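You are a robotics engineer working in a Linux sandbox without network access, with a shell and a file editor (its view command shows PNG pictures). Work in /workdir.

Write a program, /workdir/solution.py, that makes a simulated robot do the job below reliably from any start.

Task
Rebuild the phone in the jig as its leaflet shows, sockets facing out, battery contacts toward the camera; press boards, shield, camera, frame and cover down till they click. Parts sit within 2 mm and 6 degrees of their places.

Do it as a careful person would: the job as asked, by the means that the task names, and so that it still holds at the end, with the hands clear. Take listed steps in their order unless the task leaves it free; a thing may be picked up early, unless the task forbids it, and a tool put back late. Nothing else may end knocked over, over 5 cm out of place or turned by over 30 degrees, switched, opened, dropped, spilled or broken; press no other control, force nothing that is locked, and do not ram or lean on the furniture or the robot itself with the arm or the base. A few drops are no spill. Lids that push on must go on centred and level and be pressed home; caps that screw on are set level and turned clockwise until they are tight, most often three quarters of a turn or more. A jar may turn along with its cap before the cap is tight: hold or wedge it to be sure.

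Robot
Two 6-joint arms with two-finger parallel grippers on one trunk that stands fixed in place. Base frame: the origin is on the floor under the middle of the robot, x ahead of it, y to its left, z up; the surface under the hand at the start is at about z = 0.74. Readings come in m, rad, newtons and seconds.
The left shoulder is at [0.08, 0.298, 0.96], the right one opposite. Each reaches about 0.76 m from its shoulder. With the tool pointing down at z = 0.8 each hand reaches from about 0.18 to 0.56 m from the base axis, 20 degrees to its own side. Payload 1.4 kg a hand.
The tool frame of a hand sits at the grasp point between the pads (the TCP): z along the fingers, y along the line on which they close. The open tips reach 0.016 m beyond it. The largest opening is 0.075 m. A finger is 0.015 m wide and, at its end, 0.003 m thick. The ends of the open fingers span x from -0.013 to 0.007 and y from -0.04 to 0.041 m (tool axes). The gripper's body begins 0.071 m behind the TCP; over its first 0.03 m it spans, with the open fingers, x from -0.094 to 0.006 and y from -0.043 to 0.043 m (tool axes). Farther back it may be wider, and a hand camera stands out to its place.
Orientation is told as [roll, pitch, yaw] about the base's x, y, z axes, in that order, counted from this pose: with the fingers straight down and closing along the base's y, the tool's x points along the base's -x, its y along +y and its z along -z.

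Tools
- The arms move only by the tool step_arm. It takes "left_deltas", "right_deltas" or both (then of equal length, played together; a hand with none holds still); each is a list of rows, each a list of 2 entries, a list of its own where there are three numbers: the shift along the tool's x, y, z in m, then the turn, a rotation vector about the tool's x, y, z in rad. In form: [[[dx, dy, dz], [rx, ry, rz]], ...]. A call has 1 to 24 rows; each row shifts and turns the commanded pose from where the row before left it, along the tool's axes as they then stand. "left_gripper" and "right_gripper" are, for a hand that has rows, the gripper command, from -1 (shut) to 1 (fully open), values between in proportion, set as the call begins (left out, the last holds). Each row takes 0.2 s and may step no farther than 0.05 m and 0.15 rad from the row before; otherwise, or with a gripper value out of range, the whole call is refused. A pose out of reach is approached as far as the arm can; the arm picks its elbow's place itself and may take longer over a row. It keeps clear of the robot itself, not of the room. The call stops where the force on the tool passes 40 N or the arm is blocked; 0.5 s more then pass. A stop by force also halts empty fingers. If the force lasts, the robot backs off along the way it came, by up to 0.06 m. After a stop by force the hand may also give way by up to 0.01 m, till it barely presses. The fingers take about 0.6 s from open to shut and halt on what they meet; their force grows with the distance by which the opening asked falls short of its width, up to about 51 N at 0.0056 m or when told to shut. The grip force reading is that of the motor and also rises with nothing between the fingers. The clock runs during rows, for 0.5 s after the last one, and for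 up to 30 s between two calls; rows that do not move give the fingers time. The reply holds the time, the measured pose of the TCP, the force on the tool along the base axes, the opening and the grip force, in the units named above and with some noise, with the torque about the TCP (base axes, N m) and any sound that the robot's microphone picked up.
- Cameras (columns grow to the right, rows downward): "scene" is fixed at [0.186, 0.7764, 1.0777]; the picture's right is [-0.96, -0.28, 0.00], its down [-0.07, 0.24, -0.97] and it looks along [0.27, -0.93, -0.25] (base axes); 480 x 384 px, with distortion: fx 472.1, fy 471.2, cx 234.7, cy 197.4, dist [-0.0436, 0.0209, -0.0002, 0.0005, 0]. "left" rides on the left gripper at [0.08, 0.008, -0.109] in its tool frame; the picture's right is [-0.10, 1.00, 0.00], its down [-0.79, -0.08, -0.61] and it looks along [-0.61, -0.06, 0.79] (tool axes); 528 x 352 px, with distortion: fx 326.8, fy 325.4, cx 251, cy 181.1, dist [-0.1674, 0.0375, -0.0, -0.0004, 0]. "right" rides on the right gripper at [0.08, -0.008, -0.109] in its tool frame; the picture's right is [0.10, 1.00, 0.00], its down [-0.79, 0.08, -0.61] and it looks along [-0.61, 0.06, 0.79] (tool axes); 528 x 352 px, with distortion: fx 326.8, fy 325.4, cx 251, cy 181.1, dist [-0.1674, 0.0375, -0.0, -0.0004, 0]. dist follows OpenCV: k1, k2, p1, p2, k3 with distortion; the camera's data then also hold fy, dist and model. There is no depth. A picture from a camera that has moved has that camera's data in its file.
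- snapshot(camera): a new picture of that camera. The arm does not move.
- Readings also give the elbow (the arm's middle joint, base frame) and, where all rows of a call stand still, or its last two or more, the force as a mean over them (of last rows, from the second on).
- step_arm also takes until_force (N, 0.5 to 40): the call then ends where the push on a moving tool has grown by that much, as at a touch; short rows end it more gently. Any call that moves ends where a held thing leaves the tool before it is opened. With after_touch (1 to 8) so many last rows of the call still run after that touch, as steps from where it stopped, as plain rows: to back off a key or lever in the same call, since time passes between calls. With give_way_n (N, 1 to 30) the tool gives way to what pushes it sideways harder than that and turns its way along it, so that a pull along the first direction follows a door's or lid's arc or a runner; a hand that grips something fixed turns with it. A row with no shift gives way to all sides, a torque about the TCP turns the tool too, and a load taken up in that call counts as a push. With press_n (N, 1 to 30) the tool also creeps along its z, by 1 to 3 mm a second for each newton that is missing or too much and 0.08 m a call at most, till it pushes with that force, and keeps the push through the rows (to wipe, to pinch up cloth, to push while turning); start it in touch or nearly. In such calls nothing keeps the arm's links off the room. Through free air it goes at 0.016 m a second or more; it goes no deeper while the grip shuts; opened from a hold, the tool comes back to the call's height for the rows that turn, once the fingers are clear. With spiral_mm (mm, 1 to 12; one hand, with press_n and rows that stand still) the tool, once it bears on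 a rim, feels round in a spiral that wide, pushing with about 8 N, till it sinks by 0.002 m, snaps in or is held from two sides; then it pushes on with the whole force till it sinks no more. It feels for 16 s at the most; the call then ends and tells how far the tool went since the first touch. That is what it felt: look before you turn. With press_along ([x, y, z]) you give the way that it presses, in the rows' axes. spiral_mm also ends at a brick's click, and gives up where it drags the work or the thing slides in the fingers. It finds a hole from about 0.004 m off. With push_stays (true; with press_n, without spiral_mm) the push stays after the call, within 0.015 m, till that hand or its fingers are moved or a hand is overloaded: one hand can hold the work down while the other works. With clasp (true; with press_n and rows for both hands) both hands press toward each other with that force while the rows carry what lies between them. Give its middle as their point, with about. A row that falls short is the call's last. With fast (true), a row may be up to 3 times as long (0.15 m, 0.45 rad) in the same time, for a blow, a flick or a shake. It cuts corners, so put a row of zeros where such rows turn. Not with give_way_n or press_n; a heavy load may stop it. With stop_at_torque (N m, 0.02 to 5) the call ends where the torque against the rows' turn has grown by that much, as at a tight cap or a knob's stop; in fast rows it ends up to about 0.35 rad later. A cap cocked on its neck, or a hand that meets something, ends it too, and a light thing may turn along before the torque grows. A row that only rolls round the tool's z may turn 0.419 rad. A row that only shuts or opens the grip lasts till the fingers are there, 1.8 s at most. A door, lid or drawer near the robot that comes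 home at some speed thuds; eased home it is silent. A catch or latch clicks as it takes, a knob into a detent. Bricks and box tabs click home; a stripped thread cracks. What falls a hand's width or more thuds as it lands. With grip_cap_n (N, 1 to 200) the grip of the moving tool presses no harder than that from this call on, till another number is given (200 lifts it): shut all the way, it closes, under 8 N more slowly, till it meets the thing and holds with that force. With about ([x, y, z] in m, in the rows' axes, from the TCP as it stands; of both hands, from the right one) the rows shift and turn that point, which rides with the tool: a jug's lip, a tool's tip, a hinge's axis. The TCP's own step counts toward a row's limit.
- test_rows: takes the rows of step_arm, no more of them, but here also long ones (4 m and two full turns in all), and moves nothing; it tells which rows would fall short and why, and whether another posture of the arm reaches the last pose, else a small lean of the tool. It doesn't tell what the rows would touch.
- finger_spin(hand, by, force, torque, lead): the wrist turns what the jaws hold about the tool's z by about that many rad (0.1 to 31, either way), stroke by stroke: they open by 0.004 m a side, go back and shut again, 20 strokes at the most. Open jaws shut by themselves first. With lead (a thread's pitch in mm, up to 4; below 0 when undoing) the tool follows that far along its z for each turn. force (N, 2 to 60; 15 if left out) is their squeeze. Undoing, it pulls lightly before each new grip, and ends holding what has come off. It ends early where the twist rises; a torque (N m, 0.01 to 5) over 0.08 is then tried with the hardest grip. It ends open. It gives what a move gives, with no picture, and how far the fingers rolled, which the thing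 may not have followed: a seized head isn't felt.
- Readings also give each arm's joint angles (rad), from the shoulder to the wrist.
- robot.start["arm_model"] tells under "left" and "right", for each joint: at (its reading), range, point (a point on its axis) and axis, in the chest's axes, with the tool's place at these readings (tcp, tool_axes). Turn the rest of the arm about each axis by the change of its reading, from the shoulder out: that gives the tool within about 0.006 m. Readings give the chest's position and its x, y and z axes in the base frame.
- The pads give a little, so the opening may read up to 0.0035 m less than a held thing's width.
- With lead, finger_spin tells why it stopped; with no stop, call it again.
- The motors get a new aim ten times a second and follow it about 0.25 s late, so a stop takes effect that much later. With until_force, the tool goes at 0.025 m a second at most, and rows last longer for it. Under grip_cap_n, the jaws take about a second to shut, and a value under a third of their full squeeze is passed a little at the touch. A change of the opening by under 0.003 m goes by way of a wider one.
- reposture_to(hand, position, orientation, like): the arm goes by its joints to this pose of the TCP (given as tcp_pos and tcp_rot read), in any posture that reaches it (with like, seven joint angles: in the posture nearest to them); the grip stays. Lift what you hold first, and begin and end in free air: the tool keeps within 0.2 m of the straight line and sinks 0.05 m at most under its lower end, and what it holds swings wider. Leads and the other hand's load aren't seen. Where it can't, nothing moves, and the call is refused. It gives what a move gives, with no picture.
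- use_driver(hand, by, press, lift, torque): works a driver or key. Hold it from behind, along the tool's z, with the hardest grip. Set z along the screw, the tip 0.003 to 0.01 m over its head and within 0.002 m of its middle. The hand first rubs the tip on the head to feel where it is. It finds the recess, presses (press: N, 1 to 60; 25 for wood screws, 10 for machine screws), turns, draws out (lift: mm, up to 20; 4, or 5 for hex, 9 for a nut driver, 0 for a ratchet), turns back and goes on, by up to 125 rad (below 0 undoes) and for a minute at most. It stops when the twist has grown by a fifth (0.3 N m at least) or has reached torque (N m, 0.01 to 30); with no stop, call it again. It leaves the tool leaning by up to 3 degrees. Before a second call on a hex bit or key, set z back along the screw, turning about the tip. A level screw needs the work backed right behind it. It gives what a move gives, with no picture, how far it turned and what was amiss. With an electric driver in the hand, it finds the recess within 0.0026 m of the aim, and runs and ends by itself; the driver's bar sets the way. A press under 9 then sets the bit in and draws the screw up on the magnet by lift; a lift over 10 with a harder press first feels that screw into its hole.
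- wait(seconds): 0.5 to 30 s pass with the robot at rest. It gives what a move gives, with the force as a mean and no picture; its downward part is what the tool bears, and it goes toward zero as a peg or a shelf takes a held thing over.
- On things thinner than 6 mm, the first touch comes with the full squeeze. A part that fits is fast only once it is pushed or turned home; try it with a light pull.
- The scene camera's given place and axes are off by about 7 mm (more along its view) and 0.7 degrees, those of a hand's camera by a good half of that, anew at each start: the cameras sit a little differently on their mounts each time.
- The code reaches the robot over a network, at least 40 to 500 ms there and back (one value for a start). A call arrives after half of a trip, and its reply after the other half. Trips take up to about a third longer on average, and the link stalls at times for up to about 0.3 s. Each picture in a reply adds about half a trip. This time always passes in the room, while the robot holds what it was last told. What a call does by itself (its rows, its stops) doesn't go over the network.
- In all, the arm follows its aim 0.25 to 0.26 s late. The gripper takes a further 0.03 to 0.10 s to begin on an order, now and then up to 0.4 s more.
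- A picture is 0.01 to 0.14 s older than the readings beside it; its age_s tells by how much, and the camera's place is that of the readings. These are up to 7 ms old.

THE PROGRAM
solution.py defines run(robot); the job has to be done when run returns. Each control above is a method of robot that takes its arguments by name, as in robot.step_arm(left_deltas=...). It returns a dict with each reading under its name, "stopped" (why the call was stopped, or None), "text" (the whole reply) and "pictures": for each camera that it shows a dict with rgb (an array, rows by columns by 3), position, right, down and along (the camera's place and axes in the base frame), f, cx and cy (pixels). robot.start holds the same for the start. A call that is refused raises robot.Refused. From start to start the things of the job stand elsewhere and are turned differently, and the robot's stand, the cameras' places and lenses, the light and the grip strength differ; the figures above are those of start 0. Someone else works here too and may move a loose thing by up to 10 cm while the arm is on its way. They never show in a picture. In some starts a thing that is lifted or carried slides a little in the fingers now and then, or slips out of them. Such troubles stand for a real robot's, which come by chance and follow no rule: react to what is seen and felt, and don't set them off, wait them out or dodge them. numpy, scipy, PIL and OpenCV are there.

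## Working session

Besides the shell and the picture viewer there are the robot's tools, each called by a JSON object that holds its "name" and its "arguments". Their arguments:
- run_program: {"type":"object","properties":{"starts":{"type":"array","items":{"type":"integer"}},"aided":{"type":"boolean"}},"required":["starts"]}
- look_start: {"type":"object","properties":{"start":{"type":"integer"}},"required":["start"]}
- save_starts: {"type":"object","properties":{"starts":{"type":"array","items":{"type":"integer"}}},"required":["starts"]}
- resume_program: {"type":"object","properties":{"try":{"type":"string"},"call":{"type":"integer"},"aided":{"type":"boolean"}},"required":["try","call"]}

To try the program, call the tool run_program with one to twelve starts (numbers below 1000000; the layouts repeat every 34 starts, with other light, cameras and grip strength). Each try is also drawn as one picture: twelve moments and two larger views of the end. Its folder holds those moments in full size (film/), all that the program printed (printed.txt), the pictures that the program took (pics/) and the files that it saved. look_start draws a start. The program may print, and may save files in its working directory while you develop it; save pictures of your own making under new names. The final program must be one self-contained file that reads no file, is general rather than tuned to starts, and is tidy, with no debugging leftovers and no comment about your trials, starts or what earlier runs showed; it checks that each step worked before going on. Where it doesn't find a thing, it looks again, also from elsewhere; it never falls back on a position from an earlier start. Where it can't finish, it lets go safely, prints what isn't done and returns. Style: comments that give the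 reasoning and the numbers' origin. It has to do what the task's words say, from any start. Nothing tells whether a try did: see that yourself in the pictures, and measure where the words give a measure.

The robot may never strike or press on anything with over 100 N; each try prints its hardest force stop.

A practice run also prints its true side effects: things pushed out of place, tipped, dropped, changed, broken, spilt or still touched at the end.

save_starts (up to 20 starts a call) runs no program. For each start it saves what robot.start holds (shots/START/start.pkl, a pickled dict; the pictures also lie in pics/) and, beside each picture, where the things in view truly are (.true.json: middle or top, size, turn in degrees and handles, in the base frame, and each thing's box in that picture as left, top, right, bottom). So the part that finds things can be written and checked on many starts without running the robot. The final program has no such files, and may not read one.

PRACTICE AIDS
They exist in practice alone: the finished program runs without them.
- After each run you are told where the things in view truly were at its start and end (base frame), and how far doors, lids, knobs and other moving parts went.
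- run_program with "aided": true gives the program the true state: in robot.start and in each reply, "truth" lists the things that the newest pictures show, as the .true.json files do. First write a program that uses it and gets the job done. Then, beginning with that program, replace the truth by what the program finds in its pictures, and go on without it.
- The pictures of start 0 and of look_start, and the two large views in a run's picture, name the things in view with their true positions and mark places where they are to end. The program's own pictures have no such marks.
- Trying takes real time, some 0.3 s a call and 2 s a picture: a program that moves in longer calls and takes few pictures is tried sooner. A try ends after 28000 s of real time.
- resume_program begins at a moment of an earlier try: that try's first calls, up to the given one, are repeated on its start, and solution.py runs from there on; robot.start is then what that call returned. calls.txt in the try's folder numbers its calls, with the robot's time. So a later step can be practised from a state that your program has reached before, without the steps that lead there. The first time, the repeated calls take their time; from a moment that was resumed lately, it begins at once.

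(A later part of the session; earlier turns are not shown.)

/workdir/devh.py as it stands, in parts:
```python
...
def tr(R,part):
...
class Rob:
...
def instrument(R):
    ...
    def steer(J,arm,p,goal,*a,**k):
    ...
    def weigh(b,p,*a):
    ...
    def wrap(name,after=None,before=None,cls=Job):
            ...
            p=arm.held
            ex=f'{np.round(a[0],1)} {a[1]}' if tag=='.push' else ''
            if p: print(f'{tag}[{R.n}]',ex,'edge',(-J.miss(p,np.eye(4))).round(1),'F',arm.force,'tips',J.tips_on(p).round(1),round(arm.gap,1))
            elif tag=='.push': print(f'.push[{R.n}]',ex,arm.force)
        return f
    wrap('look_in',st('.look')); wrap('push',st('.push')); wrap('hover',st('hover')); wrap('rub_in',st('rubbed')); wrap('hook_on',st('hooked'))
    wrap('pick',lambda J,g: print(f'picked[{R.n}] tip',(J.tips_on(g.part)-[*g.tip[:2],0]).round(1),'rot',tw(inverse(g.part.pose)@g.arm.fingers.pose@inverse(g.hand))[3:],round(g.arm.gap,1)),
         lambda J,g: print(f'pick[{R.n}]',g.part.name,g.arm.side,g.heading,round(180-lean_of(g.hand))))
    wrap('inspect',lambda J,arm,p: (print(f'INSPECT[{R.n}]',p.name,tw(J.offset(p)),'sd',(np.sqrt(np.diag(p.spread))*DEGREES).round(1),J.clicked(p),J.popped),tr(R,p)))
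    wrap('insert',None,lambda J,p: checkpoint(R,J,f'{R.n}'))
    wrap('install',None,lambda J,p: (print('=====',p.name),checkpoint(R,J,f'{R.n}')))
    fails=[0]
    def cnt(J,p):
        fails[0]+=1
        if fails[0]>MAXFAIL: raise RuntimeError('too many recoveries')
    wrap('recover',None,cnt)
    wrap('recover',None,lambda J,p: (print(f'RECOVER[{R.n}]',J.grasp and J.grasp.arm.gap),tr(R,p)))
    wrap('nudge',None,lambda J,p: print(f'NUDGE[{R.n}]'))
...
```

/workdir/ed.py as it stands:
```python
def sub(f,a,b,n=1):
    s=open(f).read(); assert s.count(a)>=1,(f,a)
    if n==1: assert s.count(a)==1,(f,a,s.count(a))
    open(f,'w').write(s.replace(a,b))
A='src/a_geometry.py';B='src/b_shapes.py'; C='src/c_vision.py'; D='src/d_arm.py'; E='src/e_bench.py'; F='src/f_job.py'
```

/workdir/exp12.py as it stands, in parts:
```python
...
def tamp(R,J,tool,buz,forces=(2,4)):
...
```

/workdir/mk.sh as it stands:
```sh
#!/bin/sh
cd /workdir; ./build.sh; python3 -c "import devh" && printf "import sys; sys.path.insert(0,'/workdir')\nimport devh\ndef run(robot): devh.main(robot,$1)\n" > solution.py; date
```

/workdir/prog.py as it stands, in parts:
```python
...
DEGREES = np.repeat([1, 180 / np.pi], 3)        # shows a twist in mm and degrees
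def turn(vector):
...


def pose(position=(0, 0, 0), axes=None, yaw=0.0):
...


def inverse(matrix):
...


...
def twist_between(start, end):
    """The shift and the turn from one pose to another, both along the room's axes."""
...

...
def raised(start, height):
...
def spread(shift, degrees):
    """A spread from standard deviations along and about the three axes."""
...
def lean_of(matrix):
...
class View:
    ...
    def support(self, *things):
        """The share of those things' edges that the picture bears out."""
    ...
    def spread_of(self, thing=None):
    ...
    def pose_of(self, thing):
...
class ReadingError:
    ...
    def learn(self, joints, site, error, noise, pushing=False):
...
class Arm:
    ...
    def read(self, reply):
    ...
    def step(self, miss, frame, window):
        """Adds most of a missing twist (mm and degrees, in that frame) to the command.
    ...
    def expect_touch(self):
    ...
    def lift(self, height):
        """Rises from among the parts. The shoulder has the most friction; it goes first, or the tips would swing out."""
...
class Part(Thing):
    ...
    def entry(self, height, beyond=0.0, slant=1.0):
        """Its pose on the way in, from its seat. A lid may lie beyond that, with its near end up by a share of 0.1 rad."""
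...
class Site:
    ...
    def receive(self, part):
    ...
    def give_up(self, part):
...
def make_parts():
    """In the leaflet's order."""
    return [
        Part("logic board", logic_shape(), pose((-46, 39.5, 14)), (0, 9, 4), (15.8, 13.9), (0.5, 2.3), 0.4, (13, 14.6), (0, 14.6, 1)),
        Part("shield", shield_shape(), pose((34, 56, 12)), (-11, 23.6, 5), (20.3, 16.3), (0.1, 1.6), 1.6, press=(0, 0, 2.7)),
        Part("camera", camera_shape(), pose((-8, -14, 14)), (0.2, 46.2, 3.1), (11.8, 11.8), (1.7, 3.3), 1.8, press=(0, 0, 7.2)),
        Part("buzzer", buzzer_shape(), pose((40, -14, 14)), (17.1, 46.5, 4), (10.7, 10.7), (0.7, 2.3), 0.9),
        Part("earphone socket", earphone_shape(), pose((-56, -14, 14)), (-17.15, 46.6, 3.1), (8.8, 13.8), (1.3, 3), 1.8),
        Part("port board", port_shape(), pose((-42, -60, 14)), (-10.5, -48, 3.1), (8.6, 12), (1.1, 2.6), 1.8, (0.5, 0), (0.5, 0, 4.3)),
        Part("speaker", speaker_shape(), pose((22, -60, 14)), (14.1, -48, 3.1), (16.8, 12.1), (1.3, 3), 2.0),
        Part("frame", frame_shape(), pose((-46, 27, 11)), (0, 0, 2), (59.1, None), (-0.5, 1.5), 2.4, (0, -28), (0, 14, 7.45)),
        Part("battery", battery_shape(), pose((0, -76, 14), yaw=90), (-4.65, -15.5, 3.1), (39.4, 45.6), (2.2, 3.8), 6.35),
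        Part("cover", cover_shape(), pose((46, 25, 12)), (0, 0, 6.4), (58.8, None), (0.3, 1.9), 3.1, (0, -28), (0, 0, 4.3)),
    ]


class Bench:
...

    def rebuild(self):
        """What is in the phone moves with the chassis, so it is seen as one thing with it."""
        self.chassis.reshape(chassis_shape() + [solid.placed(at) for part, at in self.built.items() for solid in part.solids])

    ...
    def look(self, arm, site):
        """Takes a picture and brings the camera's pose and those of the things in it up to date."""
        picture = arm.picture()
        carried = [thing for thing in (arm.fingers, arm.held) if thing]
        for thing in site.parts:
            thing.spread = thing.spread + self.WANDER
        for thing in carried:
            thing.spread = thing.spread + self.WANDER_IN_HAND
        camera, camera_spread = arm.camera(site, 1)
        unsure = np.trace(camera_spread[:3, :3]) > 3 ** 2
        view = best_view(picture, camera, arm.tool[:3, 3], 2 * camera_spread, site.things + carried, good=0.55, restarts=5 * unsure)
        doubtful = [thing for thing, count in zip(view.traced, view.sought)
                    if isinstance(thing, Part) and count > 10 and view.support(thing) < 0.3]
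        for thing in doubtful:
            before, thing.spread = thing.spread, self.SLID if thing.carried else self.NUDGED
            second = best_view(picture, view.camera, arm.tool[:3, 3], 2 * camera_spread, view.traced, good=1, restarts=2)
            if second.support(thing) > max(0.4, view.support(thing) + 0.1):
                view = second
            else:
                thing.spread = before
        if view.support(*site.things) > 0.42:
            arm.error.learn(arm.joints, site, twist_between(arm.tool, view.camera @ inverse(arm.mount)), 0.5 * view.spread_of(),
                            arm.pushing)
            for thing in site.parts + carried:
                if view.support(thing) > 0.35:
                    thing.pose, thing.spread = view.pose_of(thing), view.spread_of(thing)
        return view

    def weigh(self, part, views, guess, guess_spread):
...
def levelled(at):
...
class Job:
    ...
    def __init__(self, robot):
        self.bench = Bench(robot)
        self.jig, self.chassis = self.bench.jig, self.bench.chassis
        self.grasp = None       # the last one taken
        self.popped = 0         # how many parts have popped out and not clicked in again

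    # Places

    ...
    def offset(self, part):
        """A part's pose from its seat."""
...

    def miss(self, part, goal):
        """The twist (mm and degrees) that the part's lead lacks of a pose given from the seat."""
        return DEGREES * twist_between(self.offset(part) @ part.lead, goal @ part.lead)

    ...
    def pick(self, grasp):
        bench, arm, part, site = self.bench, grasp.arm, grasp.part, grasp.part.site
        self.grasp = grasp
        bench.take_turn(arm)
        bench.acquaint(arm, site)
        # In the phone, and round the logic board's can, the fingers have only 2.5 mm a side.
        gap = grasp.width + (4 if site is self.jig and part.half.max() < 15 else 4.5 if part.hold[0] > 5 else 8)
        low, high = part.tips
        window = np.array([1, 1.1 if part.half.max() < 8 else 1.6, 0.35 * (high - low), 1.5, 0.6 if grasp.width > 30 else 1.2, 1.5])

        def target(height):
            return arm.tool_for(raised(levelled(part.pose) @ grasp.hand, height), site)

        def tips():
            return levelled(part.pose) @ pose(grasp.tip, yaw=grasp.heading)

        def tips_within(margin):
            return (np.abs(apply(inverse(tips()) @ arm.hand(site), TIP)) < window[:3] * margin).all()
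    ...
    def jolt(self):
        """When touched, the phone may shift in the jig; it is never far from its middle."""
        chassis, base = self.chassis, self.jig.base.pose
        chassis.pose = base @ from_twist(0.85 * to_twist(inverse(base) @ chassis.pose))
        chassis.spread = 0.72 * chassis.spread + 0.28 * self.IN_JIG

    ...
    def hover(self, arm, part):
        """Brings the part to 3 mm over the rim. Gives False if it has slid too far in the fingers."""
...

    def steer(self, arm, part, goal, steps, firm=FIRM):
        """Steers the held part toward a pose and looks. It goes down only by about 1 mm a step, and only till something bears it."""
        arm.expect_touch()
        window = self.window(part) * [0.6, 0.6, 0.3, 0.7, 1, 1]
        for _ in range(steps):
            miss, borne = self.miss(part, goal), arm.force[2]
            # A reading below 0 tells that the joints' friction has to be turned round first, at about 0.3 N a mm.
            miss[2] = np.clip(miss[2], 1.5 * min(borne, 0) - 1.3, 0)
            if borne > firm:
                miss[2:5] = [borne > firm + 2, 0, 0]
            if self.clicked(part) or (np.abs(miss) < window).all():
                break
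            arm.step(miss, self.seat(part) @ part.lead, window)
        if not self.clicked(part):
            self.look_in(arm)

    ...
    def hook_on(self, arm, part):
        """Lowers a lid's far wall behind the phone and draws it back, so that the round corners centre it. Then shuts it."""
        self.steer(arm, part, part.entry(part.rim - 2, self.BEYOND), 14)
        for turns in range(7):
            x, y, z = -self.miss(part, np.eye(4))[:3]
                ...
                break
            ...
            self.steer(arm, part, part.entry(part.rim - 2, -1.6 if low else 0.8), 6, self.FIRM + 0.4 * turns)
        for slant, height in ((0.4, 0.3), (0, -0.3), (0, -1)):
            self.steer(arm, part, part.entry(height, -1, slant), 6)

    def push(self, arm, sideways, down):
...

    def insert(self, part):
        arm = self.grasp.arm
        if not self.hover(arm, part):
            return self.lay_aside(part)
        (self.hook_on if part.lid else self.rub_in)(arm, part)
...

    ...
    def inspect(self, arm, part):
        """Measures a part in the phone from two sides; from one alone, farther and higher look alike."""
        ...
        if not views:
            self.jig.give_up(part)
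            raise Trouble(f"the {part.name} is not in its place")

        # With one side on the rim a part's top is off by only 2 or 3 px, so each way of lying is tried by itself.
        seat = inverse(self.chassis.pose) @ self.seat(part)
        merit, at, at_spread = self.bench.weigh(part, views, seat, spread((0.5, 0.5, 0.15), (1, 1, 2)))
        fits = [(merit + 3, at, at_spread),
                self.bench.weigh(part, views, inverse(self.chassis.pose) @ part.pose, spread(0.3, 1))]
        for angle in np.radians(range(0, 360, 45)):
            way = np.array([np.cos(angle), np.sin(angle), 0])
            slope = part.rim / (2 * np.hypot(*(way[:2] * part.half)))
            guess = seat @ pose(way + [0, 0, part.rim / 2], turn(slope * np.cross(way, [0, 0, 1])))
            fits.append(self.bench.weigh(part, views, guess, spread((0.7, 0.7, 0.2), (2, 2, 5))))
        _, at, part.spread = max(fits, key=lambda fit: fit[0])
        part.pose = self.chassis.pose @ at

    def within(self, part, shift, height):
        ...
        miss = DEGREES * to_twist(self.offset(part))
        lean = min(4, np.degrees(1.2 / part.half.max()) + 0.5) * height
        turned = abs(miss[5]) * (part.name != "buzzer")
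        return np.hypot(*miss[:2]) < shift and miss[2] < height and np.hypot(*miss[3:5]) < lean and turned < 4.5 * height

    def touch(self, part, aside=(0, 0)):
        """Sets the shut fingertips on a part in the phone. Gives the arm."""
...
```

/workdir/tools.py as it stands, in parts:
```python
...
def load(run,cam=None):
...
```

```bash
cd /workdir; python3 - <<'E'
from ed import *
# look: acceptance
sub(E,"""        if view.support(*site.things) > 0.42:
            arm.error.learn(arm.joints, site, twist_between(arm.tool, view.camera @ inverse(arm.mount)), 0.5 * view.spread_of(),
                            arm.pushing)
            for thing in site.parts + carried:
                if view.support(thing) > 0.35:
                    thing.pose, thing.spread = view.pose_of(thing), view.spread_of(thing)
        return view
""","""        # A right fit finds 0.35 to 0.8 of the edges, a wrong one up to 0.35. Less will do if it is close to what was expected.
        if view.support(*site.things) > (0.3 if np.sum(view.unknowns[0] ** 2) < 6 else 0.42):
            arm.error.learn(arm.joints, site, twist_between(arm.tool, view.camera @ inverse(arm.mount)), 0.5 * view.spread_of(),
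                            arm.pushing)
            carried += site.parts
        for thing in carried:
            if view.support(thing) > 0.3:
                thing.pose, thing.spread = view.pose_of(thing), view.spread_of(thing)
        return view
""")
sub(E,'''    def rebuild(self):
        """What is in the phone moves with the chassis, so it is seen as one thing with it."""
''','''    def build_in(self, part):
        self.jig.give_up(part)
        self.built[part] = inverse(self.chassis.pose) @ part.pose
        self.rebuild()

    def single_out(self, part):
        part.pose = self.chassis.pose @ self.built.pop(part)
        self.jig.receive(part)
        self.rebuild()

    def rebuild(self):
        """What is in the phone moves with the chassis, so it is seen as one thing with it."""
''')
sub(E,"(59.1, None), (-0.5, 1.5), 2.4","(59.1, None), (-1.2, 2), 2.4")
sub(E,"(58.8, None), (0.3, 1.9), 3.1","(58.8, None), (0.2, 2.2), 3.1")
sub(F,"""        window = np.array([1, 1.1 if part.half.max() < 8 else 1.6, 0.35 * (high - low), 1.5, 0.6 if grasp.width > 30 else 1.2, 1.5])
""","""        wide = grasp.width > 30
        window = np.array([1, 3 if wide else 1.1 if part.half.max() < 8 else 1.6, 0.35 * (high - low), 1.5, 0.6 if wide else 1.2, 1.5])
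""")
sub(F,"""        chassis, base = self.chassis, self.jig.base.pose
        chassis.pose = base""","""        if self.grasp.part.name == "frame":
            return      # the little that the frame leaves in view of the chassis would only mislead
        chassis, base = self.chassis, self.jig.base.pose
        chassis.pose = base""")
sub(F,'''    def miss(self, part, goal):
        """The twist (mm and degrees) that the part's lead lacks of a pose given from the seat."""
''','''    def miss(self, part, goal):
        """The twist (mm and degrees) that the part's lead lacks of a pose given from the seat."""
''')
sub(F,'''        for slant, height in ((0.4, 0.3), (0, -0.3), (0, -1)):
            self.steer(arm, part, part.entry(height, -1, slant), 6)
''','''        # The hand does not turn for this: with its far edge borne, the lid swivels between the pads.
        for height in (4, 0.5, -1):
            self.steer(arm, part, pose([0, -1.5, height]), 7, lead=pose([*part.hold, 0]))
''')
sub(F,'''    def steer(self, arm, part, goal, steps, firm=FIRM):
        """Steers the held part toward a pose and looks. It goes down only by about 1 mm a step, and only till something bears it."""
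        arm.expect_touch()
        window = self.window(part) * [0.6, 0.6, 0.3, 0.7, 1, 1]
        for _ in range(steps):
            miss, borne = self.miss(part, goal), arm.force[2]
''','''    def steer(self, arm, part, goal, steps, firm=FIRM, shutting=False):
        """Steers the held part toward a pose and looks. It goes down only by about 1 mm a step, and only till something bears it."""
        arm.expect_touch()
        window = self.window(part) * [0.6, 0.6, 0.3, 0.7, 1, 1]
        lead = pose([*part.hold, 0]) if shutting else part.lead
        for _ in range(steps):
            miss, borne = DEGREES * twist_between(self.offset(part) @ lead, goal @ lead), arm.force[2]
            miss[3] *= not shutting
''')
sub(F,"arm.step(miss, self.seat(part) @ part.lead, window)","arm.step(miss, self.seat(part) @ lead, window)")
sub(F,"7, lead=pose([*part.hold, 0]))","7, shutting=True)")
sub(F,'''    def insert(self, part):
        arm = self.grasp.arm
        if not self.hover(arm, part):
''','''    def tamp(self, arm, part, under):
        """Presses on another part with the level underside of the held one. Gives False if that has slid in the fingers."""
        seat, rim = part.seat, part.rim
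        part.seat, part.rim = raised(under.seat, under.height), 0.7
        try:
            if not self.hover(arm, part):
                return False
            for _ in range(4):
                self.steer(arm, part, pose([0, 0, -1.5]), 5)
                if arm.force[2] > self.FIRM or self.offset(part)[2, 3] < 0:
                    break
            self.push(arm, (0, 0), 3)
            arm.lift(35)
            return True
        finally:
            part.seat, part.rim = seat, rim

    def level_buzzer(self, arm, part):
        """The buzzer's ring is tapered, and holds it at whatever slant the opening fingers leave it: up to 8 degrees."""
        buzzer = next(other for other in self.bench.parts if other.name == "buzzer")
        while self.tampings and self.tamp(arm, part, buzzer):
            self.tampings -= 1
            self.bench.single_out(buzzer)
            try:
                self.inspect(arm, buzzer)
                self.tampings *= lean_of(self.offset(buzzer)) > 3
            finally:
                self.bench.build_in(buzzer)

    def insert(self, part):
        arm = self.grasp.arm
        if part.name == "earphone socket":
            self.level_buzzer(arm, part)
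        if not self.hover(arm, part):
''')
sub(F,"        self.popped = 0         # how many parts have popped out and not clicked in again\n","        self.popped = 0         # how many parts have popped out and not clicked in again\n        self.tampings = 3       # how often the buzzer may still be levelled\n")
sub(F,'''        merit, at, at_spread = self.bench.weigh(part, views, seat, spread((0.5, 0.5, 0.15), (1, 1, 2)))
        fits = [(merit + 3, at, at_spread),
                self.bench.weigh(part, views, inverse(self.chassis.pose) @ part.pose, spread(0.3, 1))]
        for angle in np.radians(range(0, 360, 45)):
            way = np.array([np.cos(angle), np.sin(angle), 0])
            slope = part.rim / (2 * np.hypot(*(way[:2] * part.half)))
            guess = seat @ pose(way + [0, 0, part.rim / 2], turn(slope * np.cross(way, [0, 0, 1])))
            fits.append(self.bench.weigh(part, views, guess, spread((0.7, 0.7, 0.2), (2, 2, 5))))
''','''        rocks = part.name == "buzzer"       # about its middle, by 0.115 rad, till its edge meets the floor
        merit, at, at_spread = self.bench.weigh(part, views, seat, spread((0.5, 0.5, 0.15), (1, 1, 2)))
        fits = [(merit + (-2 if rocks else 3), at, at_spread)]
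        if not rocks or np.linalg.norm(self.offset(part)[:3, 3]) > 1:
            fits.append(self.bench.weigh(part, views, inverse(self.chassis.pose) @ part.pose, spread(0.3, 1)))
        for angle in np.radians(range(0, 360, 45)):
            way = np.array([np.cos(angle), np.sin(angle), 0])
            slope = 0.115 if rocks else part.rim / (2 * np.hypot(*(way[:2] * part.half)))
            guess = seat @ pose((way + [0, 0, part.rim / 2]) * (not rocks), turn(slope * np.cross(way, [0, 0, 1])))
            fits.append(self.bench.weigh(part, views, guess, spread((0.4, 0.4, 0.2), 0.7) if rocks else spread((0.7, 0.7, 0.2), (2, 2, 5))))
''')
sub(F,'''        lean = min(4, np.degrees(1.2 / part.half.max()) + 0.5) * height
        turned = abs(miss[5]) * (part.name != "buzzer")
        return np.hypot(*miss[:2]) < shift and''','''        lean = min(4, np.degrees(1.2 / part.half.max()) + 0.5) * height
        turned = abs(miss[5])
        if part.name == "buzzer":       # it is round, and is levelled afterwards
            lean, turned = 9 * height, 0
        return np.hypot(*miss[:2]) < shift + part.lid and''')
sub(F,'''                    self.jig.give_up(part)
                    self.bench.built[part] = inverse(self.chassis.pose) @ part.pose
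                    self.bench.rebuild()
''','''                    if part.name == "frame":
                        self.chassis.pose = levelled(part.pose) @ inverse(part.seat)
                    self.bench.build_in(part)
''')
s=open('devh.py').read()
s=s.replace("tr(R,p)))\n    wrap('insert'","tr(R,p),tr(R,J.bench.parts[3]) if p.name!='buzzer' and J.bench.parts[3] in J.bench.built else 0))\n    wrap('tamp',lambda J,arm,p,u: print(f'TAMPED[{R.n}]'),lambda J,arm,p,u: (print(f'TAMP[{R.n}]'),tr(R,u)))\n    wrap('insert'")
open('devh.py','w').write(s)
E
./mk.sh ""; grep -n "wrap('inspect'" devh.py; python3 - <<'E'
import pickle
L=pickle.load(open('/workdir/layouts.pkl','rb')); print(type(L)); 
for k,v in (L.items() if isinstance(L,dict) else enumerate(L)): print(k,v)
E
```

```text
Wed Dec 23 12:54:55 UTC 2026
106:    wrap('inspect',lambda J,arm,p: (print(f'INSPECT[{R.n}]',p.name,tw(J.offset(p)),'sd',(np.sqrt(np.diag(p.spread))*DEGREES).round(1),J.clicked(p),J.popped),tr(R,p),tr(R,J.bench.parts[3]) if p.name!='buzzer' and J.bench.parts[3] in J.bench.built else 0))
<class 'dict'>
0 (array([[ 2.22044605e-16,  1.00000000e+00,  0.00000000e+00,
         5.23000000e+02],
       [-1.00000000e+00,  2.22044605e-16, -0.00000000e+00,
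         4.80000000e+01],
       [-0.00000000e+00,  0.00000000e+00,  1.00000000e+00,
         7.64000000e+02],
       [ 0.00000000e+00,  0.00000000e+00,  0.00000000e+00,
         1.00000000e+00]]), array([[-5.15038075e-01,  8.57167301e-01,  0.00000000e+00,
         4.63000000e+02],
       [-8.57167301e-01, -5.15038075e-01, -0.00000000e+00,
         2.38000000e+02],
       [-0.00000000e+00,  0.00000000e+00,  1.00000000e+00,
         7.54000000e+02],
       [ 0.00000000e+00,  0.00000000e+00,  0.00000000e+00,
         1.00000000e+00]]), array([[-5.00000000e-01,  8.66025404e-01,  0.00000000e+00,
         5.03000000e+02],
       [-8.66025404e-01, -5.00000000e-01, -0.00000000e+00,
        -1.29000000e+02],
       [-0.00000000e+00,  0.00000000e+00,  1.00000000e+00,
         7.54000000e+02],
       [ 0.00000000e+00,  0.00000000e+00,  0.00000000e+00,
         1.00000000e+00]]))
1 (array([[ 2.22044605e-16,  1.00000000e+00,  0.00000000e+00,
         5.23000000e+02],
       [-1.00000000e+00,  2.22044605e-16, -0.00000000e+00,
        -2.00000000e+00],
       [-0.00000000e+00,  0.00000000e+00,  1.00000000e+00,
         7.64000000e+02],
       [ 0.00000000e+00,  0.00000000e+00,  0.00000000e+00,
         1.00000000e+00]]), array([[ 4.38371147e-01,  8.98794046e-01,  0.00000000e+00,
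         4.62000000e+02],
       [-8.98794046e-01,  4.38371147e-01, -0.00000000e+00,
         1.57000000e+02],
       [-0.00000000e+00,  0.00000000e+00,  1.00000000e+00,
         7.54000000e+02],
       [ 0.00000000e+00,  0.00000000e+00,  0.00000000e+00,
         1.00000000e+00]]), array([[-1.56434465e-01,  9.87688341e-01,  0.00000000e+00,
         5.27000000e+02],
       [-9.87688341e-01, -1.56434465e-01, -0.00000000e+00,
        -1.68000000e+02],
       [-0.00000000e+00,  0.00000000e+00,  1.00000000e+00,
         7.54000000e+02],
       [ 0.00000000e+00,  0.00000000e+00,  0.00000000e+00,
         1.00000000e+00]]))
2 (array([[ 2.22044605e-16,  1.00000000e+00,  0.00000000e+00,
         5.23000000e+02],
       [-1.00000000e+00,  2.22044605e-16, -0.00000000e+00,
         4.80000000e+01],
       [-0.00000000e+00,  0.00000000e+00,  1.00000000e+00,
         7.64000000e+02],
       [ 0.00000000e+00,  0.00000000e+00,  0.00000000e+00,
         1.00000000e+00]]), array([[-5.00000000e-01,  8.66025404e-01,  0.00000000e+00,
         4.72000000e+02],
       [-8.66025404e-01, -5.00000000e-01, -0.00000000e+00,
         2.42000000e+02],
       [-0.00000000e+00,  0.00000000e+00,  1.00000000e+00,
         7.54000000e+02],
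       [ 0.00000000e+00,  0.00000000e+00,  0.00000000e+00,
         1.00000000e+00]]), array([[-3.74606593e-01,  9.27183855e-01,  0.00000000e+00,
         4.10000000e+02],
       [-9.27183855e-01, -3.74606593e-01, -0.00000000e+00,
        -1.19000000e+02],
       [-0.00000000e+00,  0.00000000e+00,  1.00000000e+00,
         7.54000000e+02],
       [ 0.00000000e+00,  0.00000000e+00,  0.00000000e+00,
         1.00000000e+00]]))
3 (array([[ 2.22044605e-16,  1.00000000e+00,  0.00000000e+00,
         5.73000000e+02],
       [-1.00000000e+00,  2.22044605e-16, -0.00000000e+00,
        -5.20000000e+01],
       [-0.00000000e+00,  0.00000000e+00,  1.00000000e+00,
         7.64000000e+02],
       [ 0.00000000e+00,  0.00000000e+00,  0.00000000e+00,
         1.00000000e+00]]), array([[-2.07911691e-01,  9.78147601e-01,  0.00000000e+00,
         5.37000000e+02],
       [-9.78147601e-01, -2.07911691e-01, -0.00000000e+00,
         9.20000000e+01],
       [-0.00000000e+00,  0.00000000e+00,  1.00000000e+00,
         7.54000000e+02],
       [ 0.00000000e+00,  0.00000000e+00,  0.00000000e+00,
         1.00000000e+00]]), array([[ 5.15038075e-01,  8.57167301e-01,  0.00000000e+00,
         4.98000000e+02],
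       [-8.57167301e-01,  5.15038075e-01, -0.00000000e+00,
        -2.52000000e+02],
       [-0.00000000e+00,  0.00000000e+00,  1.00000000e+00,
         7.54000000e+02],
       [ 0.00000000e+00,  0.00000000e+00,  0.00000000e+00,
         1.00000000e+00]]))
4 (array([[ 2.22044605e-16,  1.00000000e+00,  0.00000000e+00,
         5.73000000e+02],
       [-1.00000000e+00,  2.22044605e-16, -0.00000000e+00,
        -5.20000000e+01],
       [-0.00000000e+00,  0.00000000e+00,  1.00000000e+00,
         7.64000000e+02],
       [ 0.00000000e+00,  0.00000000e+00,  0.00000000e+00,
         1.00000000e+00]]), array([[ 2.07911691e-01,  9.78147601e-01,  0.00000000e+00,
         5.13000000e+02],
       [-9.78147601e-01,  2.07911691e-01, -0.00000000e+00,
         1.03000000e+02],
       [-0.00000000e+00,  0.00000000e+00,  1.00000000e+00,
         7.54000000e+02],
       [ 0.00000000e+00,  0.00000000e+00,  0.00000000e+00,
         1.00000000e+00]]), array([[ 6.15661475e-01,  7.88010754e-01,  0.00000000e+00,
         4.56000000e+02],
       [-7.88010754e-01,  6.15661475e-01, -0.00000000e+00,
        -2.31000000e+02],
       [-0.00000000e+00,  0.00000000e+00,  1.00000000e+00,
         7.54000000e+02],
       [ 0.00000000e+00,  0.00000000e+00,  0.00000000e+00,
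         1.00000000e+00]]))
5 (array([[ 2.22044605e-16,  1.00000000e+00,  0.00000000e+00,
         5.73000000e+02],
       [-1.00000000e+00,  2.22044605e-16, -0.00000000e+00,
         4.80000000e+01],
       [-0.00000000e+00,  0.00000000e+00,  1.00000000e+00,
         7.64000000e+02],
       [ 0.00000000e+00,  0.00000000e+00,  0.00000000e+00,
         1.00000000e+00]]), array([[-5.44639035e-01,  8.38670568e-01,  0.00000000e+00,
         5.27000000e+02],
       [-8.38670568e-01, -5.44639035e-01, -0.00000000e+00,
         2.45000000e+02],
       [-0.00000000e+00,  0.00000000e+00,  1.00000000e+00,
         7.54000000e+02],
       [ 0.00000000e+00,  0.00000000e+00,  0.00000000e+00,
         1.00000000e+00]]), array([[-5.00000000e-01,  8.66025404e-01,  0.00000000e+00,
         5.69000000e+02],
       [-8.66025404e-01, -5.00000000e-01, -0.00000000e+00,
        -1.45000000e+02],
       [-0.00000000e+00,  0.00000000e+00,  1.00000000e+00,
         7.54000000e+02],
       [ 0.00000000e+00,  0.00000000e+00,  0.00000000e+00,
         1.00000000e+00]]))
6 (array([[ 2.22044605e-16,  1.00000000e+00,  0.00000000e+00,
         5.23000000e+02],
       [-1.00000000e+00,  2.22044605e-16, -0.00000000e+00,
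         4.80000000e+01],
       [-0.00000000e+00,  0.00000000e+00,  1.00000000e+00,
         7.64000000e+02],
       [ 0.00000000e+00,  0.00000000e+00,  0.00000000e+00,
         1.00000000e+00]]), array([[ 4.53990500e-01,  8.91006524e-01,  0.00000000e+00,
         5.32000000e+02],
       [-8.91006524e-01,  4.53990500e-01, -0.00000000e+00,
         2.42000000e+02],
       [-0.00000000e+00,  0.00000000e+00,  1.00000000e+00,
         7.54000000e+02],
       [ 0.00000000e+00,  0.00000000e+00,  0.00000000e+00,
         1.00000000e+00]]), array([[ 5.29919264e-01,  8.48048096e-01,  0.00000000e+00,
         5.24000000e+02],
       [-8.48048096e-01,  5.29919264e-01, -0.00000000e+00,
        -1.29000000e+02],
       [-0.00000000e+00,  0.00000000e+00,  1.00000000e+00,
         7.54000000e+02],
       [ 0.00000000e+00,  0.00000000e+00,  0.00000000e+00,
         1.00000000e+00]]))
10 (array([[ 2.22044605e-16,  1.00000000e+00,  0.00000000e+00,
         5.23000000e+02],
       [-1.00000000e+00,  2.22044605e-16, -0.00000000e+00,
         4.80000000e+01],
       [-0.00000000e+00,  0.00000000e+00,  1.00000000e+00,
         7.64000000e+02],
       [ 0.00000000e+00,  0.00000000e+00,  0.00000000e+00,
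         1.00000000e+00]]), array([[ 2.07911691e-01,  9.78147601e-01,  0.00000000e+00,
         4.19000000e+02],
       [-9.78147601e-01,  2.07911691e-01, -0.00000000e+00,
         2.13000000e+02],
       [-0.00000000e+00,  0.00000000e+00,  1.00000000e+00,
         7.54000000e+02],
       [ 0.00000000e+00,  0.00000000e+00,  0.00000000e+00,
         1.00000000e+00]]), array([[-3.58367950e-01,  9.33580426e-01,  0.00000000e+00,
         5.01000000e+02],
       [-9.33580426e-01, -3.58367950e-01, -0.00000000e+00,
        -1.41000000e+02],
       [-0.00000000e+00,  0.00000000e+00,  1.00000000e+00,
         7.54000000e+02],
       [ 0.00000000e+00,  0.00000000e+00,  0.00000000e+00,
         1.00000000e+00]]))
11 (array([[ 2.22044605e-16,  1.00000000e+00,  0.00000000e+00,
         5.73000000e+02],
       [-1.00000000e+00,  2.22044605e-16, -0.00000000e+00,
        -5.20000000e+01],
       [-0.00000000e+00,  0.00000000e+00,  1.00000000e+00,
         7.64000000e+02],
       [ 0.00000000e+00,  0.00000000e+00,  0.00000000e+00,
         1.00000000e+00]]), array([[ 3.48994967e-02,  9.99390827e-01,  0.00000000e+00,
         5.56000000e+02],
       [-9.99390827e-01,  3.48994967e-02, -0.00000000e+00,
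         1.02000000e+02],
       [-0.00000000e+00,  0.00000000e+00,  1.00000000e+00,
         7.54000000e+02],
       [ 0.00000000e+00,  0.00000000e+00,  0.00000000e+00,
         1.00000000e+00]]), array([[ 5.59192903e-01,  8.29037573e-01,  0.00000000e+00,
         5.28000000e+02],
       [-8.29037573e-01,  5.59192903e-01, -0.00000000e+00,
        -2.53000000e+02],
       [-0.00000000e+00,  0.00000000e+00,  1.00000000e+00,
         7.54000000e+02],
       [ 0.00000000e+00,  0.00000000e+00,  0.00000000e+00,
         1.00000000e+00]]))
12 (array([[ 2.22044605e-16,  1.00000000e+00,  0.00000000e+00,
         5.73000000e+02],
       [-1.00000000e+00,  2.22044605e-16, -0.00000000e+00,
        -5.20000000e+01],
       [-0.00000000e+00,  0.00000000e+00,  1.00000000e+00,
         7.64000000e+02],
       [ 0.00000000e+00,  0.00000000e+00,  0.00000000e+00,
         1.00000000e+00]]), array([[ 2.41921896e-01,  9.70295726e-01,  0.00000000e+00,
         4.53000000e+02],
       [-9.70295726e-01,  2.41921896e-01, -0.00000000e+00,
         1.25000000e+02],
       [-0.00000000e+00,  0.00000000e+00,  1.00000000e+00,
         7.54000000e+02],
       [ 0.00000000e+00,  0.00000000e+00,  0.00000000e+00,
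         1.00000000e+00]]), array([[-4.53990500e-01,  8.91006524e-01,  0.00000000e+00,
         4.61000000e+02],
       [-8.91006524e-01, -4.53990500e-01, -0.00000000e+00,
        -2.30000000e+02],
       [-0.00000000e+00,  0.00000000e+00,  1.00000000e+00,
         7.54000000e+02],
       [ 0.00000000e+00,  0.00000000e+00,  0.00000000e+00,
         1.00000000e+00]]))
13 (array([[ 2.22044605e-16,  1.00000000e+00,  0.00000000e+00,
         5.73000000e+02],
       [-1.00000000e+00,  2.22044605e-16, -0.00000000e+00,
        -5.20000000e+01],
       [-0.00000000e+00,  0.00000000e+00,  1.00000000e+00,
         7.64000000e+02],
       [ 0.00000000e+00,  0.00000000e+00,  0.00000000e+00,
         1.00000000e+00]]), array([[ 8.71557427e-02,  9.96194698e-01,  0.00000000e+00,
         4.95000000e+02],
       [-9.96194698e-01,  8.71557427e-02, -0.00000000e+00,
         1.29000000e+02],
       [-0.00000000e+00,  0.00000000e+00,  1.00000000e+00,
         7.54000000e+02],
       [ 0.00000000e+00,  0.00000000e+00,  0.00000000e+00,
         1.00000000e+00]]), array([[-3.48994967e-02,  9.99390827e-01,  0.00000000e+00,
         4.52000000e+02],
       [-9.99390827e-01, -3.48994967e-02, -0.00000000e+00,
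        -2.09000000e+02],
       [-0.00000000e+00,  0.00000000e+00,  1.00000000e+00,
         7.54000000e+02],
       [ 0.00000000e+00,  0.00000000e+00,  0.00000000e+00,
         1.00000000e+00]]))
14 (array([[ 2.22044605e-16,  1.00000000e+00,  0.00000000e+00,
         5.73000000e+02],
       [-1.00000000e+00,  2.22044605e-16, -0.00000000e+00,
        -5.20000000e+01],
       [-0.00000000e+00,  0.00000000e+00,  1.00000000e+00,
         7.64000000e+02],
       [ 0.00000000e+00,  0.00000000e+00,  0.00000000e+00,
         1.00000000e+00]]), array([[ 4.69471563e-01,  8.82947593e-01,  0.00000000e+00,
         4.92000000e+02],
       [-8.82947593e-01,  4.69471563e-01, -0.00000000e+00,
         1.41000000e+02],
       [-0.00000000e+00,  0.00000000e+00,  1.00000000e+00,
         7.54000000e+02],
       [ 0.00000000e+00,  0.00000000e+00,  0.00000000e+00,
         1.00000000e+00]]), array([[ 1.39173101e-01,  9.90268069e-01,  0.00000000e+00,
         4.82000000e+02],
       [-9.90268069e-01,  1.39173101e-01, -0.00000000e+00,
        -2.11000000e+02],
       [-0.00000000e+00,  0.00000000e+00,  1.00000000e+00,
         7.54000000e+02],
       [ 0.00000000e+00,  0.00000000e+00,  0.00000000e+00,
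         1.00000000e+00]]))
15 (array([[ 2.22044605e-16,  1.00000000e+00,  0.00000000e+00,
         5.73000000e+02],
       [-1.00000000e+00,  2.22044605e-16, -0.00000000e+00,
         9.80000000e+01],
       [-0.00000000e+00,  0.00000000e+00,  1.00000000e+00,
         7.64000000e+02],
       [ 0.00000000e+00,  0.00000000e+00,  0.00000000e+00,
         1.00000000e+00]]), array([[ 1.56434465e-01,  9.87688341e-01,  0.00000000e+00,
         4.88000000e+02],
       [-9.87688341e-01,  1.56434465e-01, -0.00000000e+00,
         2.60000000e+02],
       [-0.00000000e+00,  0.00000000e+00,  1.00000000e+00,
         7.54000000e+02],
       [ 0.00000000e+00,  0.00000000e+00,  0.00000000e+00,
         1.00000000e+00]]), array([[ 1.21869343e-01,  9.92546152e-01,  0.00000000e+00,
         5.58000000e+02],
       [-9.92546152e-01,  1.21869343e-01, -0.00000000e+00,
        -5.20000000e+01],
       [-0.00000000e+00,  0.00000000e+00,  1.00000000e+00,
         7.54000000e+02],
       [ 0.00000000e+00,  0.00000000e+00,  0.00000000e+00,
         1.00000000e+00]]))
16 (array([[ 2.22044605e-16,  1.00000000e+00,  0.00000000e+00,
         5.23000000e+02],
       [-1.00000000e+00,  2.22044605e-16, -0.00000000e+00,
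        -5.20000000e+01],
       [-0.00000000e+00,  0.00000000e+00,  1.00000000e+00,
         7.64000000e+02],
       [ 0.00000000e+00,  0.00000000e+00,  0.00000000e+00,
         1.00000000e+00]]), array([[-2.07911691e-01,  9.78147601e-01,  0.00000000e+00,
         4.48000000e+02],
       [-9.78147601e-01, -2.07911691e-01, -0.00000000e+00,
         1.46000000e+02],
       [-0.00000000e+00,  0.00000000e+00,  1.00000000e+00,
         7.54000000e+02],
       [ 0.00000000e+00,  0.00000000e+00,  0.00000000e+00,
         1.00000000e+00]]), array([[-2.24951054e-01,  9.74370065e-01,  0.00000000e+00,
         4.30000000e+02],
       [-9.74370065e-01, -2.24951054e-01, -0.00000000e+00,
        -2.02000000e+02],
       [-0.00000000e+00,  0.00000000e+00,  1.00000000e+00,
         7.54000000e+02],
       [ 0.00000000e+00,  0.00000000e+00,  0.00000000e+00,
         1.00000000e+00]]))
17 (array([[ 2.22044605e-16,  1.00000000e+00,  0.00000000e+00,
         5.23000000e+02],
       [-1.00000000e+00,  2.22044605e-16, -0.00000000e+00,
         4.80000000e+01],
       [-0.00000000e+00,  0.00000000e+00,  1.00000000e+00,
         7.64000000e+02],
       [ 0.00000000e+00,  0.00000000e+00,  0.00000000e+00,
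         1.00000000e+00]]), array([[-1.73648178e-01,  9.84807753e-01,  0.00000000e+00,
         4.69000000e+02],
       [-9.84807753e-01, -1.73648178e-01, -0.00000000e+00,
         2.29000000e+02],
       [-0.00000000e+00,  0.00000000e+00,  1.00000000e+00,
         7.54000000e+02],
       [ 0.00000000e+00,  0.00000000e+00,  0.00000000e+00,
         1.00000000e+00]]), array([[ 2.41921896e-01,  9.70295726e-01,  0.00000000e+00,
         4.94000000e+02],
       [-9.70295726e-01,  2.41921896e-01, -0.00000000e+00,
        -1.18000000e+02],
       [-0.00000000e+00,  0.00000000e+00,  1.00000000e+00,
         7.54000000e+02],
       [ 0.00000000e+00,  0.00000000e+00,  0.00000000e+00,
         1.00000000e+00]]))
20 (array([[ 2.22044605e-16,  1.00000000e+00,  0.00000000e+00,
         5.23000000e+02],
       [-1.00000000e+00,  2.22044605e-16, -0.00000000e+00,
        -1.02000000e+02],
       [-0.00000000e+00,  0.00000000e+00,  1.00000000e+00,
         7.64000000e+02],
       [ 0.00000000e+00,  0.00000000e+00,  0.00000000e+00,
         1.00000000e+00]]), array([[-6.97564737e-02,  9.97564050e-01,  0.00000000e+00,
         5.28000000e+02],
       [-9.97564050e-01, -6.97564737e-02, -0.00000000e+00,
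         3.70000000e+01],
       [-0.00000000e+00,  0.00000000e+00,  1.00000000e+00,
         7.54000000e+02],
       [ 0.00000000e+00,  0.00000000e+00,  0.00000000e+00,
         1.00000000e+00]]), array([[ 6.97564737e-02,  9.97564050e-01,  0.00000000e+00,
         4.48000000e+02],
       [-9.97564050e-01,  6.97564737e-02, -0.00000000e+00,
        -2.98000000e+02],
       [-0.00000000e+00,  0.00000000e+00,  1.00000000e+00,
         7.54000000e+02],
       [ 0.00000000e+00,  0.00000000e+00,  0.00000000e+00,
         1.00000000e+00]]))
21 (array([[ 2.22044605e-16,  1.00000000e+00,  0.00000000e+00,
         6.23000000e+02],
       [-1.00000000e+00,  2.22044605e-16, -0.00000000e+00,
         4.80000000e+01],
       [-0.00000000e+00,  0.00000000e+00,  1.00000000e+00,
         7.64000000e+02],
       [ 0.00000000e+00,  0.00000000e+00,  0.00000000e+00,
         1.00000000e+00]]), array([[ 2.24951054e-01,  9.74370065e-01,  0.00000000e+00,
         5.24000000e+02],
       [-9.74370065e-01,  2.24951054e-01, -0.00000000e+00,
         2.27000000e+02],
       [-0.00000000e+00,  0.00000000e+00,  1.00000000e+00,
         7.54000000e+02],
       [ 0.00000000e+00,  0.00000000e+00,  0.00000000e+00,
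         1.00000000e+00]]), array([[ 3.74606593e-01,  9.27183855e-01,  0.00000000e+00,
         5.22000000e+02],
       [-9.27183855e-01,  3.74606593e-01, -0.00000000e+00,
        -1.15000000e+02],
       [-0.00000000e+00,  0.00000000e+00,  1.00000000e+00,
         7.54000000e+02],
       [ 0.00000000e+00,  0.00000000e+00,  0.00000000e+00,
         1.00000000e+00]]))
22 (array([[ 2.22044605e-16,  1.00000000e+00,  0.00000000e+00,
         5.23000000e+02],
       [-1.00000000e+00,  2.22044605e-16, -0.00000000e+00,
        -2.00000000e+00],
       [-0.00000000e+00,  0.00000000e+00,  1.00000000e+00,
         7.64000000e+02],
       [ 0.00000000e+00,  0.00000000e+00,  0.00000000e+00,
         1.00000000e+00]]), array([[ 8.71557427e-02,  9.96194698e-01,  0.00000000e+00,
         4.58000000e+02],
       [-9.96194698e-01,  8.71557427e-02, -0.00000000e+00,
         1.70000000e+02],
       [-0.00000000e+00,  0.00000000e+00,  1.00000000e+00,
         7.54000000e+02],
       [ 0.00000000e+00,  0.00000000e+00,  0.00000000e+00,
         1.00000000e+00]]), array([[ 1.21869343e-01,  9.92546152e-01,  0.00000000e+00,
         4.32000000e+02],
       [-9.92546152e-01,  1.21869343e-01, -0.00000000e+00,
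        -1.62000000e+02],
       [-0.00000000e+00,  0.00000000e+00,  1.00000000e+00,
         7.54000000e+02],
       [ 0.00000000e+00,  0.00000000e+00,  0.00000000e+00,
         1.00000000e+00]]))
24 (array([[ 2.22044605e-16,  1.00000000e+00,  0.00000000e+00,
         5.23000000e+02],
       [-1.00000000e+00,  2.22044605e-16, -0.00000000e+00,
         4.80000000e+01],
       [-0.00000000e+00,  0.00000000e+00,  1.00000000e+00,
         7.64000000e+02],
       [ 0.00000000e+00,  0.00000000e+00,  0.00000000e+00,
         1.00000000e+00]]), array([[ 1.90808995e-01,  9.81627183e-01,  0.00000000e+00,
         4.60000000e+02],
       [-9.81627183e-01,  1.90808995e-01, -0.00000000e+00,
         2.43000000e+02],
       [-0.00000000e+00,  0.00000000e+00,  1.00000000e+00,
         7.54000000e+02],
       [ 0.00000000e+00,  0.00000000e+00,  0.00000000e+00,
         1.00000000e+00]]), array([[ 2.75637356e-01,  9.61261696e-01,  0.00000000e+00,
         3.90000000e+02],
       [-9.61261696e-01,  2.75637356e-01, -0.00000000e+00,
        -1.16000000e+02],
       [-0.00000000e+00,  0.00000000e+00,  1.00000000e+00,
         7.54000000e+02],
       [ 0.00000000e+00,  0.00000000e+00,  0.00000000e+00,
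         1.00000000e+00]]))
25 (array([[ 2.22044605e-16,  1.00000000e+00,  0.00000000e+00,
         5.73000000e+02],
       [-1.00000000e+00,  2.22044605e-16, -0.00000000e+00,
         9.80000000e+01],
       [-0.00000000e+00,  0.00000000e+00,  1.00000000e+00,
         7.64000000e+02],
       [ 0.00000000e+00,  0.00000000e+00,  0.00000000e+00,
         1.00000000e+00]]), array([[ 3.58367950e-01,  9.33580426e-01,  0.00000000e+00,
         4.86000000e+02],
       [-9.33580426e-01,  3.58367950e-01, -0.00000000e+00,
         2.62000000e+02],
       [-0.00000000e+00,  0.00000000e+00,  1.00000000e+00,
         7.54000000e+02],
       [ 0.00000000e+00,  0.00000000e+00,  0.00000000e+00,
         1.00000000e+00]]), array([[-4.53990500e-01,  8.91006524e-01,  0.00000000e+00,
         5.13000000e+02],
       [-8.91006524e-01, -4.53990500e-01, -0.00000000e+00,
        -1.04000000e+02],
       [-0.00000000e+00,  0.00000000e+00,  1.00000000e+00,
         7.54000000e+02],
       [ 0.00000000e+00,  0.00000000e+00,  0.00000000e+00,
         1.00000000e+00]]))
26 (array([[ 2.22044605e-16,  1.00000000e+00,  0.00000000e+00,
         5.73000000e+02],
       [-1.00000000e+00,  2.22044605e-16, -0.00000000e+00,
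        -2.00000000e+00],
       [-0.00000000e+00,  0.00000000e+00,  1.00000000e+00,
         7.64000000e+02],
       [ 0.00000000e+00,  0.00000000e+00,  0.00000000e+00,
         1.00000000e+00]]), array([[ 1.21869343e-01,  9.92546152e-01,  0.00000000e+00,
         5.47000000e+02],
       [-9.92546152e-01,  1.21869343e-01, -0.00000000e+00,
         1.89000000e+02],
       [-0.00000000e+00,  0.00000000e+00,  1.00000000e+00,
         7.54000000e+02],
       [ 0.00000000e+00,  0.00000000e+00,  0.00000000e+00,
         1.00000000e+00]]), array([[ 2.92371705e-01,  9.56304756e-01,  0.00000000e+00,
         5.11000000e+02],
       [-9.56304756e-01,  2.92371705e-01, -0.00000000e+00,
        -1.97000000e+02],
       [-0.00000000e+00,  0.00000000e+00,  1.00000000e+00,
         7.54000000e+02],
       [ 0.00000000e+00,  0.00000000e+00,  0.00000000e+00,
         1.00000000e+00]]))
27 (array([[ 2.22044605e-16,  1.00000000e+00,  0.00000000e+00,
         5.73000000e+02],
       [-1.00000000e+00,  2.22044605e-16, -0.00000000e+00,
        -5.20000000e+01],
       [-0.00000000e+00,  0.00000000e+00,  1.00000000e+00,
         7.64000000e+02],
       [ 0.00000000e+00,  0.00000000e+00,  0.00000000e+00,
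         1.00000000e+00]]), array([[ 1.90808995e-01,  9.81627183e-01,  0.00000000e+00,
         5.11000000e+02],
       [-9.81627183e-01,  1.90808995e-01, -0.00000000e+00,
         1.51000000e+02],
       [-0.00000000e+00,  0.00000000e+00,  1.00000000e+00,
         7.54000000e+02],
       [ 0.00000000e+00,  0.00000000e+00,  0.00000000e+00,
         1.00000000e+00]]), array([[-2.07911691e-01,  9.78147601e-01,  0.00000000e+00,
         4.95000000e+02],
       [-9.78147601e-01, -2.07911691e-01, -0.00000000e+00,
        -2.46000000e+02],
       [-0.00000000e+00,  0.00000000e+00,  1.00000000e+00,
         7.54000000e+02],
       [ 0.00000000e+00,  0.00000000e+00,  0.00000000e+00,
         1.00000000e+00]]))
30 (array([[ 2.22044605e-16,  1.00000000e+00,  0.00000000e+00,
         5.73000000e+02],
       [-1.00000000e+00,  2.22044605e-16, -0.00000000e+00,
         9.80000000e+01],
       [-0.00000000e+00,  0.00000000e+00,  1.00000000e+00,
         7.64000000e+02],
       [ 0.00000000e+00,  0.00000000e+00,  0.00000000e+00,
         1.00000000e+00]]), array([[-2.24951054e-01,  9.74370065e-01,  0.00000000e+00,
         4.42000000e+02],
       [-9.74370065e-01, -2.24951054e-01, -0.00000000e+00,
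         2.58000000e+02],
       [-0.00000000e+00,  0.00000000e+00,  1.00000000e+00,
         7.54000000e+02],
       [ 0.00000000e+00,  0.00000000e+00,  0.00000000e+00,
         1.00000000e+00]]), array([[ 3.09016994e-01,  9.51056516e-01,  0.00000000e+00,
         4.84000000e+02],
       [-9.51056516e-01,  3.09016994e-01, -0.00000000e+00,
        -6.40000000e+01],
       [-0.00000000e+00,  0.00000000e+00,  1.00000000e+00,
         7.54000000e+02],
       [ 0.00000000e+00,  0.00000000e+00,  0.00000000e+00,
         1.00000000e+00]]))
31 (array([[ 2.22044605e-16,  1.00000000e+00,  0.00000000e+00,
         5.23000000e+02],
       [-1.00000000e+00,  2.22044605e-16, -0.00000000e+00,
        -5.20000000e+01],
       [-0.00000000e+00,  0.00000000e+00,  1.00000000e+00,
         7.64000000e+02],
       [ 0.00000000e+00,  0.00000000e+00,  0.00000000e+00,
         1.00000000e+00]]), array([[ 1.04528463e-01,  9.94521895e-01,  0.00000000e+00,
         4.16000000e+02],
       [-9.94521895e-01,  1.04528463e-01, -0.00000000e+00,
         8.60000000e+01],
       [-0.00000000e+00,  0.00000000e+00,  1.00000000e+00,
         7.54000000e+02],
       [ 0.00000000e+00,  0.00000000e+00,  0.00000000e+00,
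         1.00000000e+00]]), array([[ 2.92371705e-01,  9.56304756e-01,  0.00000000e+00,
         5.14000000e+02],
       [-9.56304756e-01,  2.92371705e-01, -0.00000000e+00,
        -2.39000000e+02],
       [-0.00000000e+00,  0.00000000e+00,  1.00000000e+00,
         7.54000000e+02],
       [ 0.00000000e+00,  0.00000000e+00,  0.00000000e+00,
         1.00000000e+00]]))
32 (array([[ 2.22044605e-16,  1.00000000e+00,  0.00000000e+00,
         5.73000000e+02],
       [-1.00000000e+00,  2.22044605e-16, -0.00000000e+00,
         9.80000000e+01],
       [-0.00000000e+00,  0.00000000e+00,  1.00000000e+00,
         7.64000000e+02],
       [ 0.00000000e+00,  0.00000000e+00,  0.00000000e+00,
         1.00000000e+00]]), array([[-1.73648178e-01,  9.84807753e-01,  0.00000000e+00,
         4.78000000e+02],
       [-9.84807753e-01, -1.73648178e-01, -0.00000000e+00,
         2.88000000e+02],
       [-0.00000000e+00,  0.00000000e+00,  1.00000000e+00,
         7.54000000e+02],
       [ 0.00000000e+00,  0.00000000e+00,  0.00000000e+00,
         1.00000000e+00]]), array([[-1.56434465e-01,  9.87688341e-01,  0.00000000e+00,
         4.64000000e+02],
       [-9.87688341e-01, -1.56434465e-01, -0.00000000e+00,
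        -6.90000000e+01],
       [-0.00000000e+00,  0.00000000e+00,  1.00000000e+00,
         7.54000000e+02],
       [ 0.00000000e+00,  0.00000000e+00,  0.00000000e+00,
         1.00000000e+00]]))
33 (array([[ 2.22044605e-16,  1.00000000e+00,  0.00000000e+00,
         5.23000000e+02],
       [-1.00000000e+00,  2.22044605e-16, -0.00000000e+00,
        -5.20000000e+01],
       [-0.00000000e+00,  0.00000000e+00,  1.00000000e+00,
         7.64000000e+02],
       [ 0.00000000e+00,  0.00000000e+00,  0.00000000e+00,
         1.00000000e+00]]), array([[-1.39173101e-01,  9.90268069e-01,  0.00000000e+00,
         4.91000000e+02],
       [-9.90268069e-01, -1.39173101e-01, -0.00000000e+00,
         9.00000000e+01],
       [-0.00000000e+00,  0.00000000e+00,  1.00000000e+00,
         7.54000000e+02],
       [ 0.00000000e+00,  0.00000000e+00,  0.00000000e+00,
         1.00000000e+00]]), array([[-2.58819045e-01,  9.65925826e-01,  0.00000000e+00,
         4.24000000e+02],
       [-9.65925826e-01, -2.58819045e-01, -0.00000000e+00,
        -2.05000000e+02],
       [-0.00000000e+00,  0.00000000e+00,  1.00000000e+00,
         7.54000000e+02],
       [ 0.00000000e+00,  0.00000000e+00,  0.00000000e+00,
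         1.00000000e+00]]))
```

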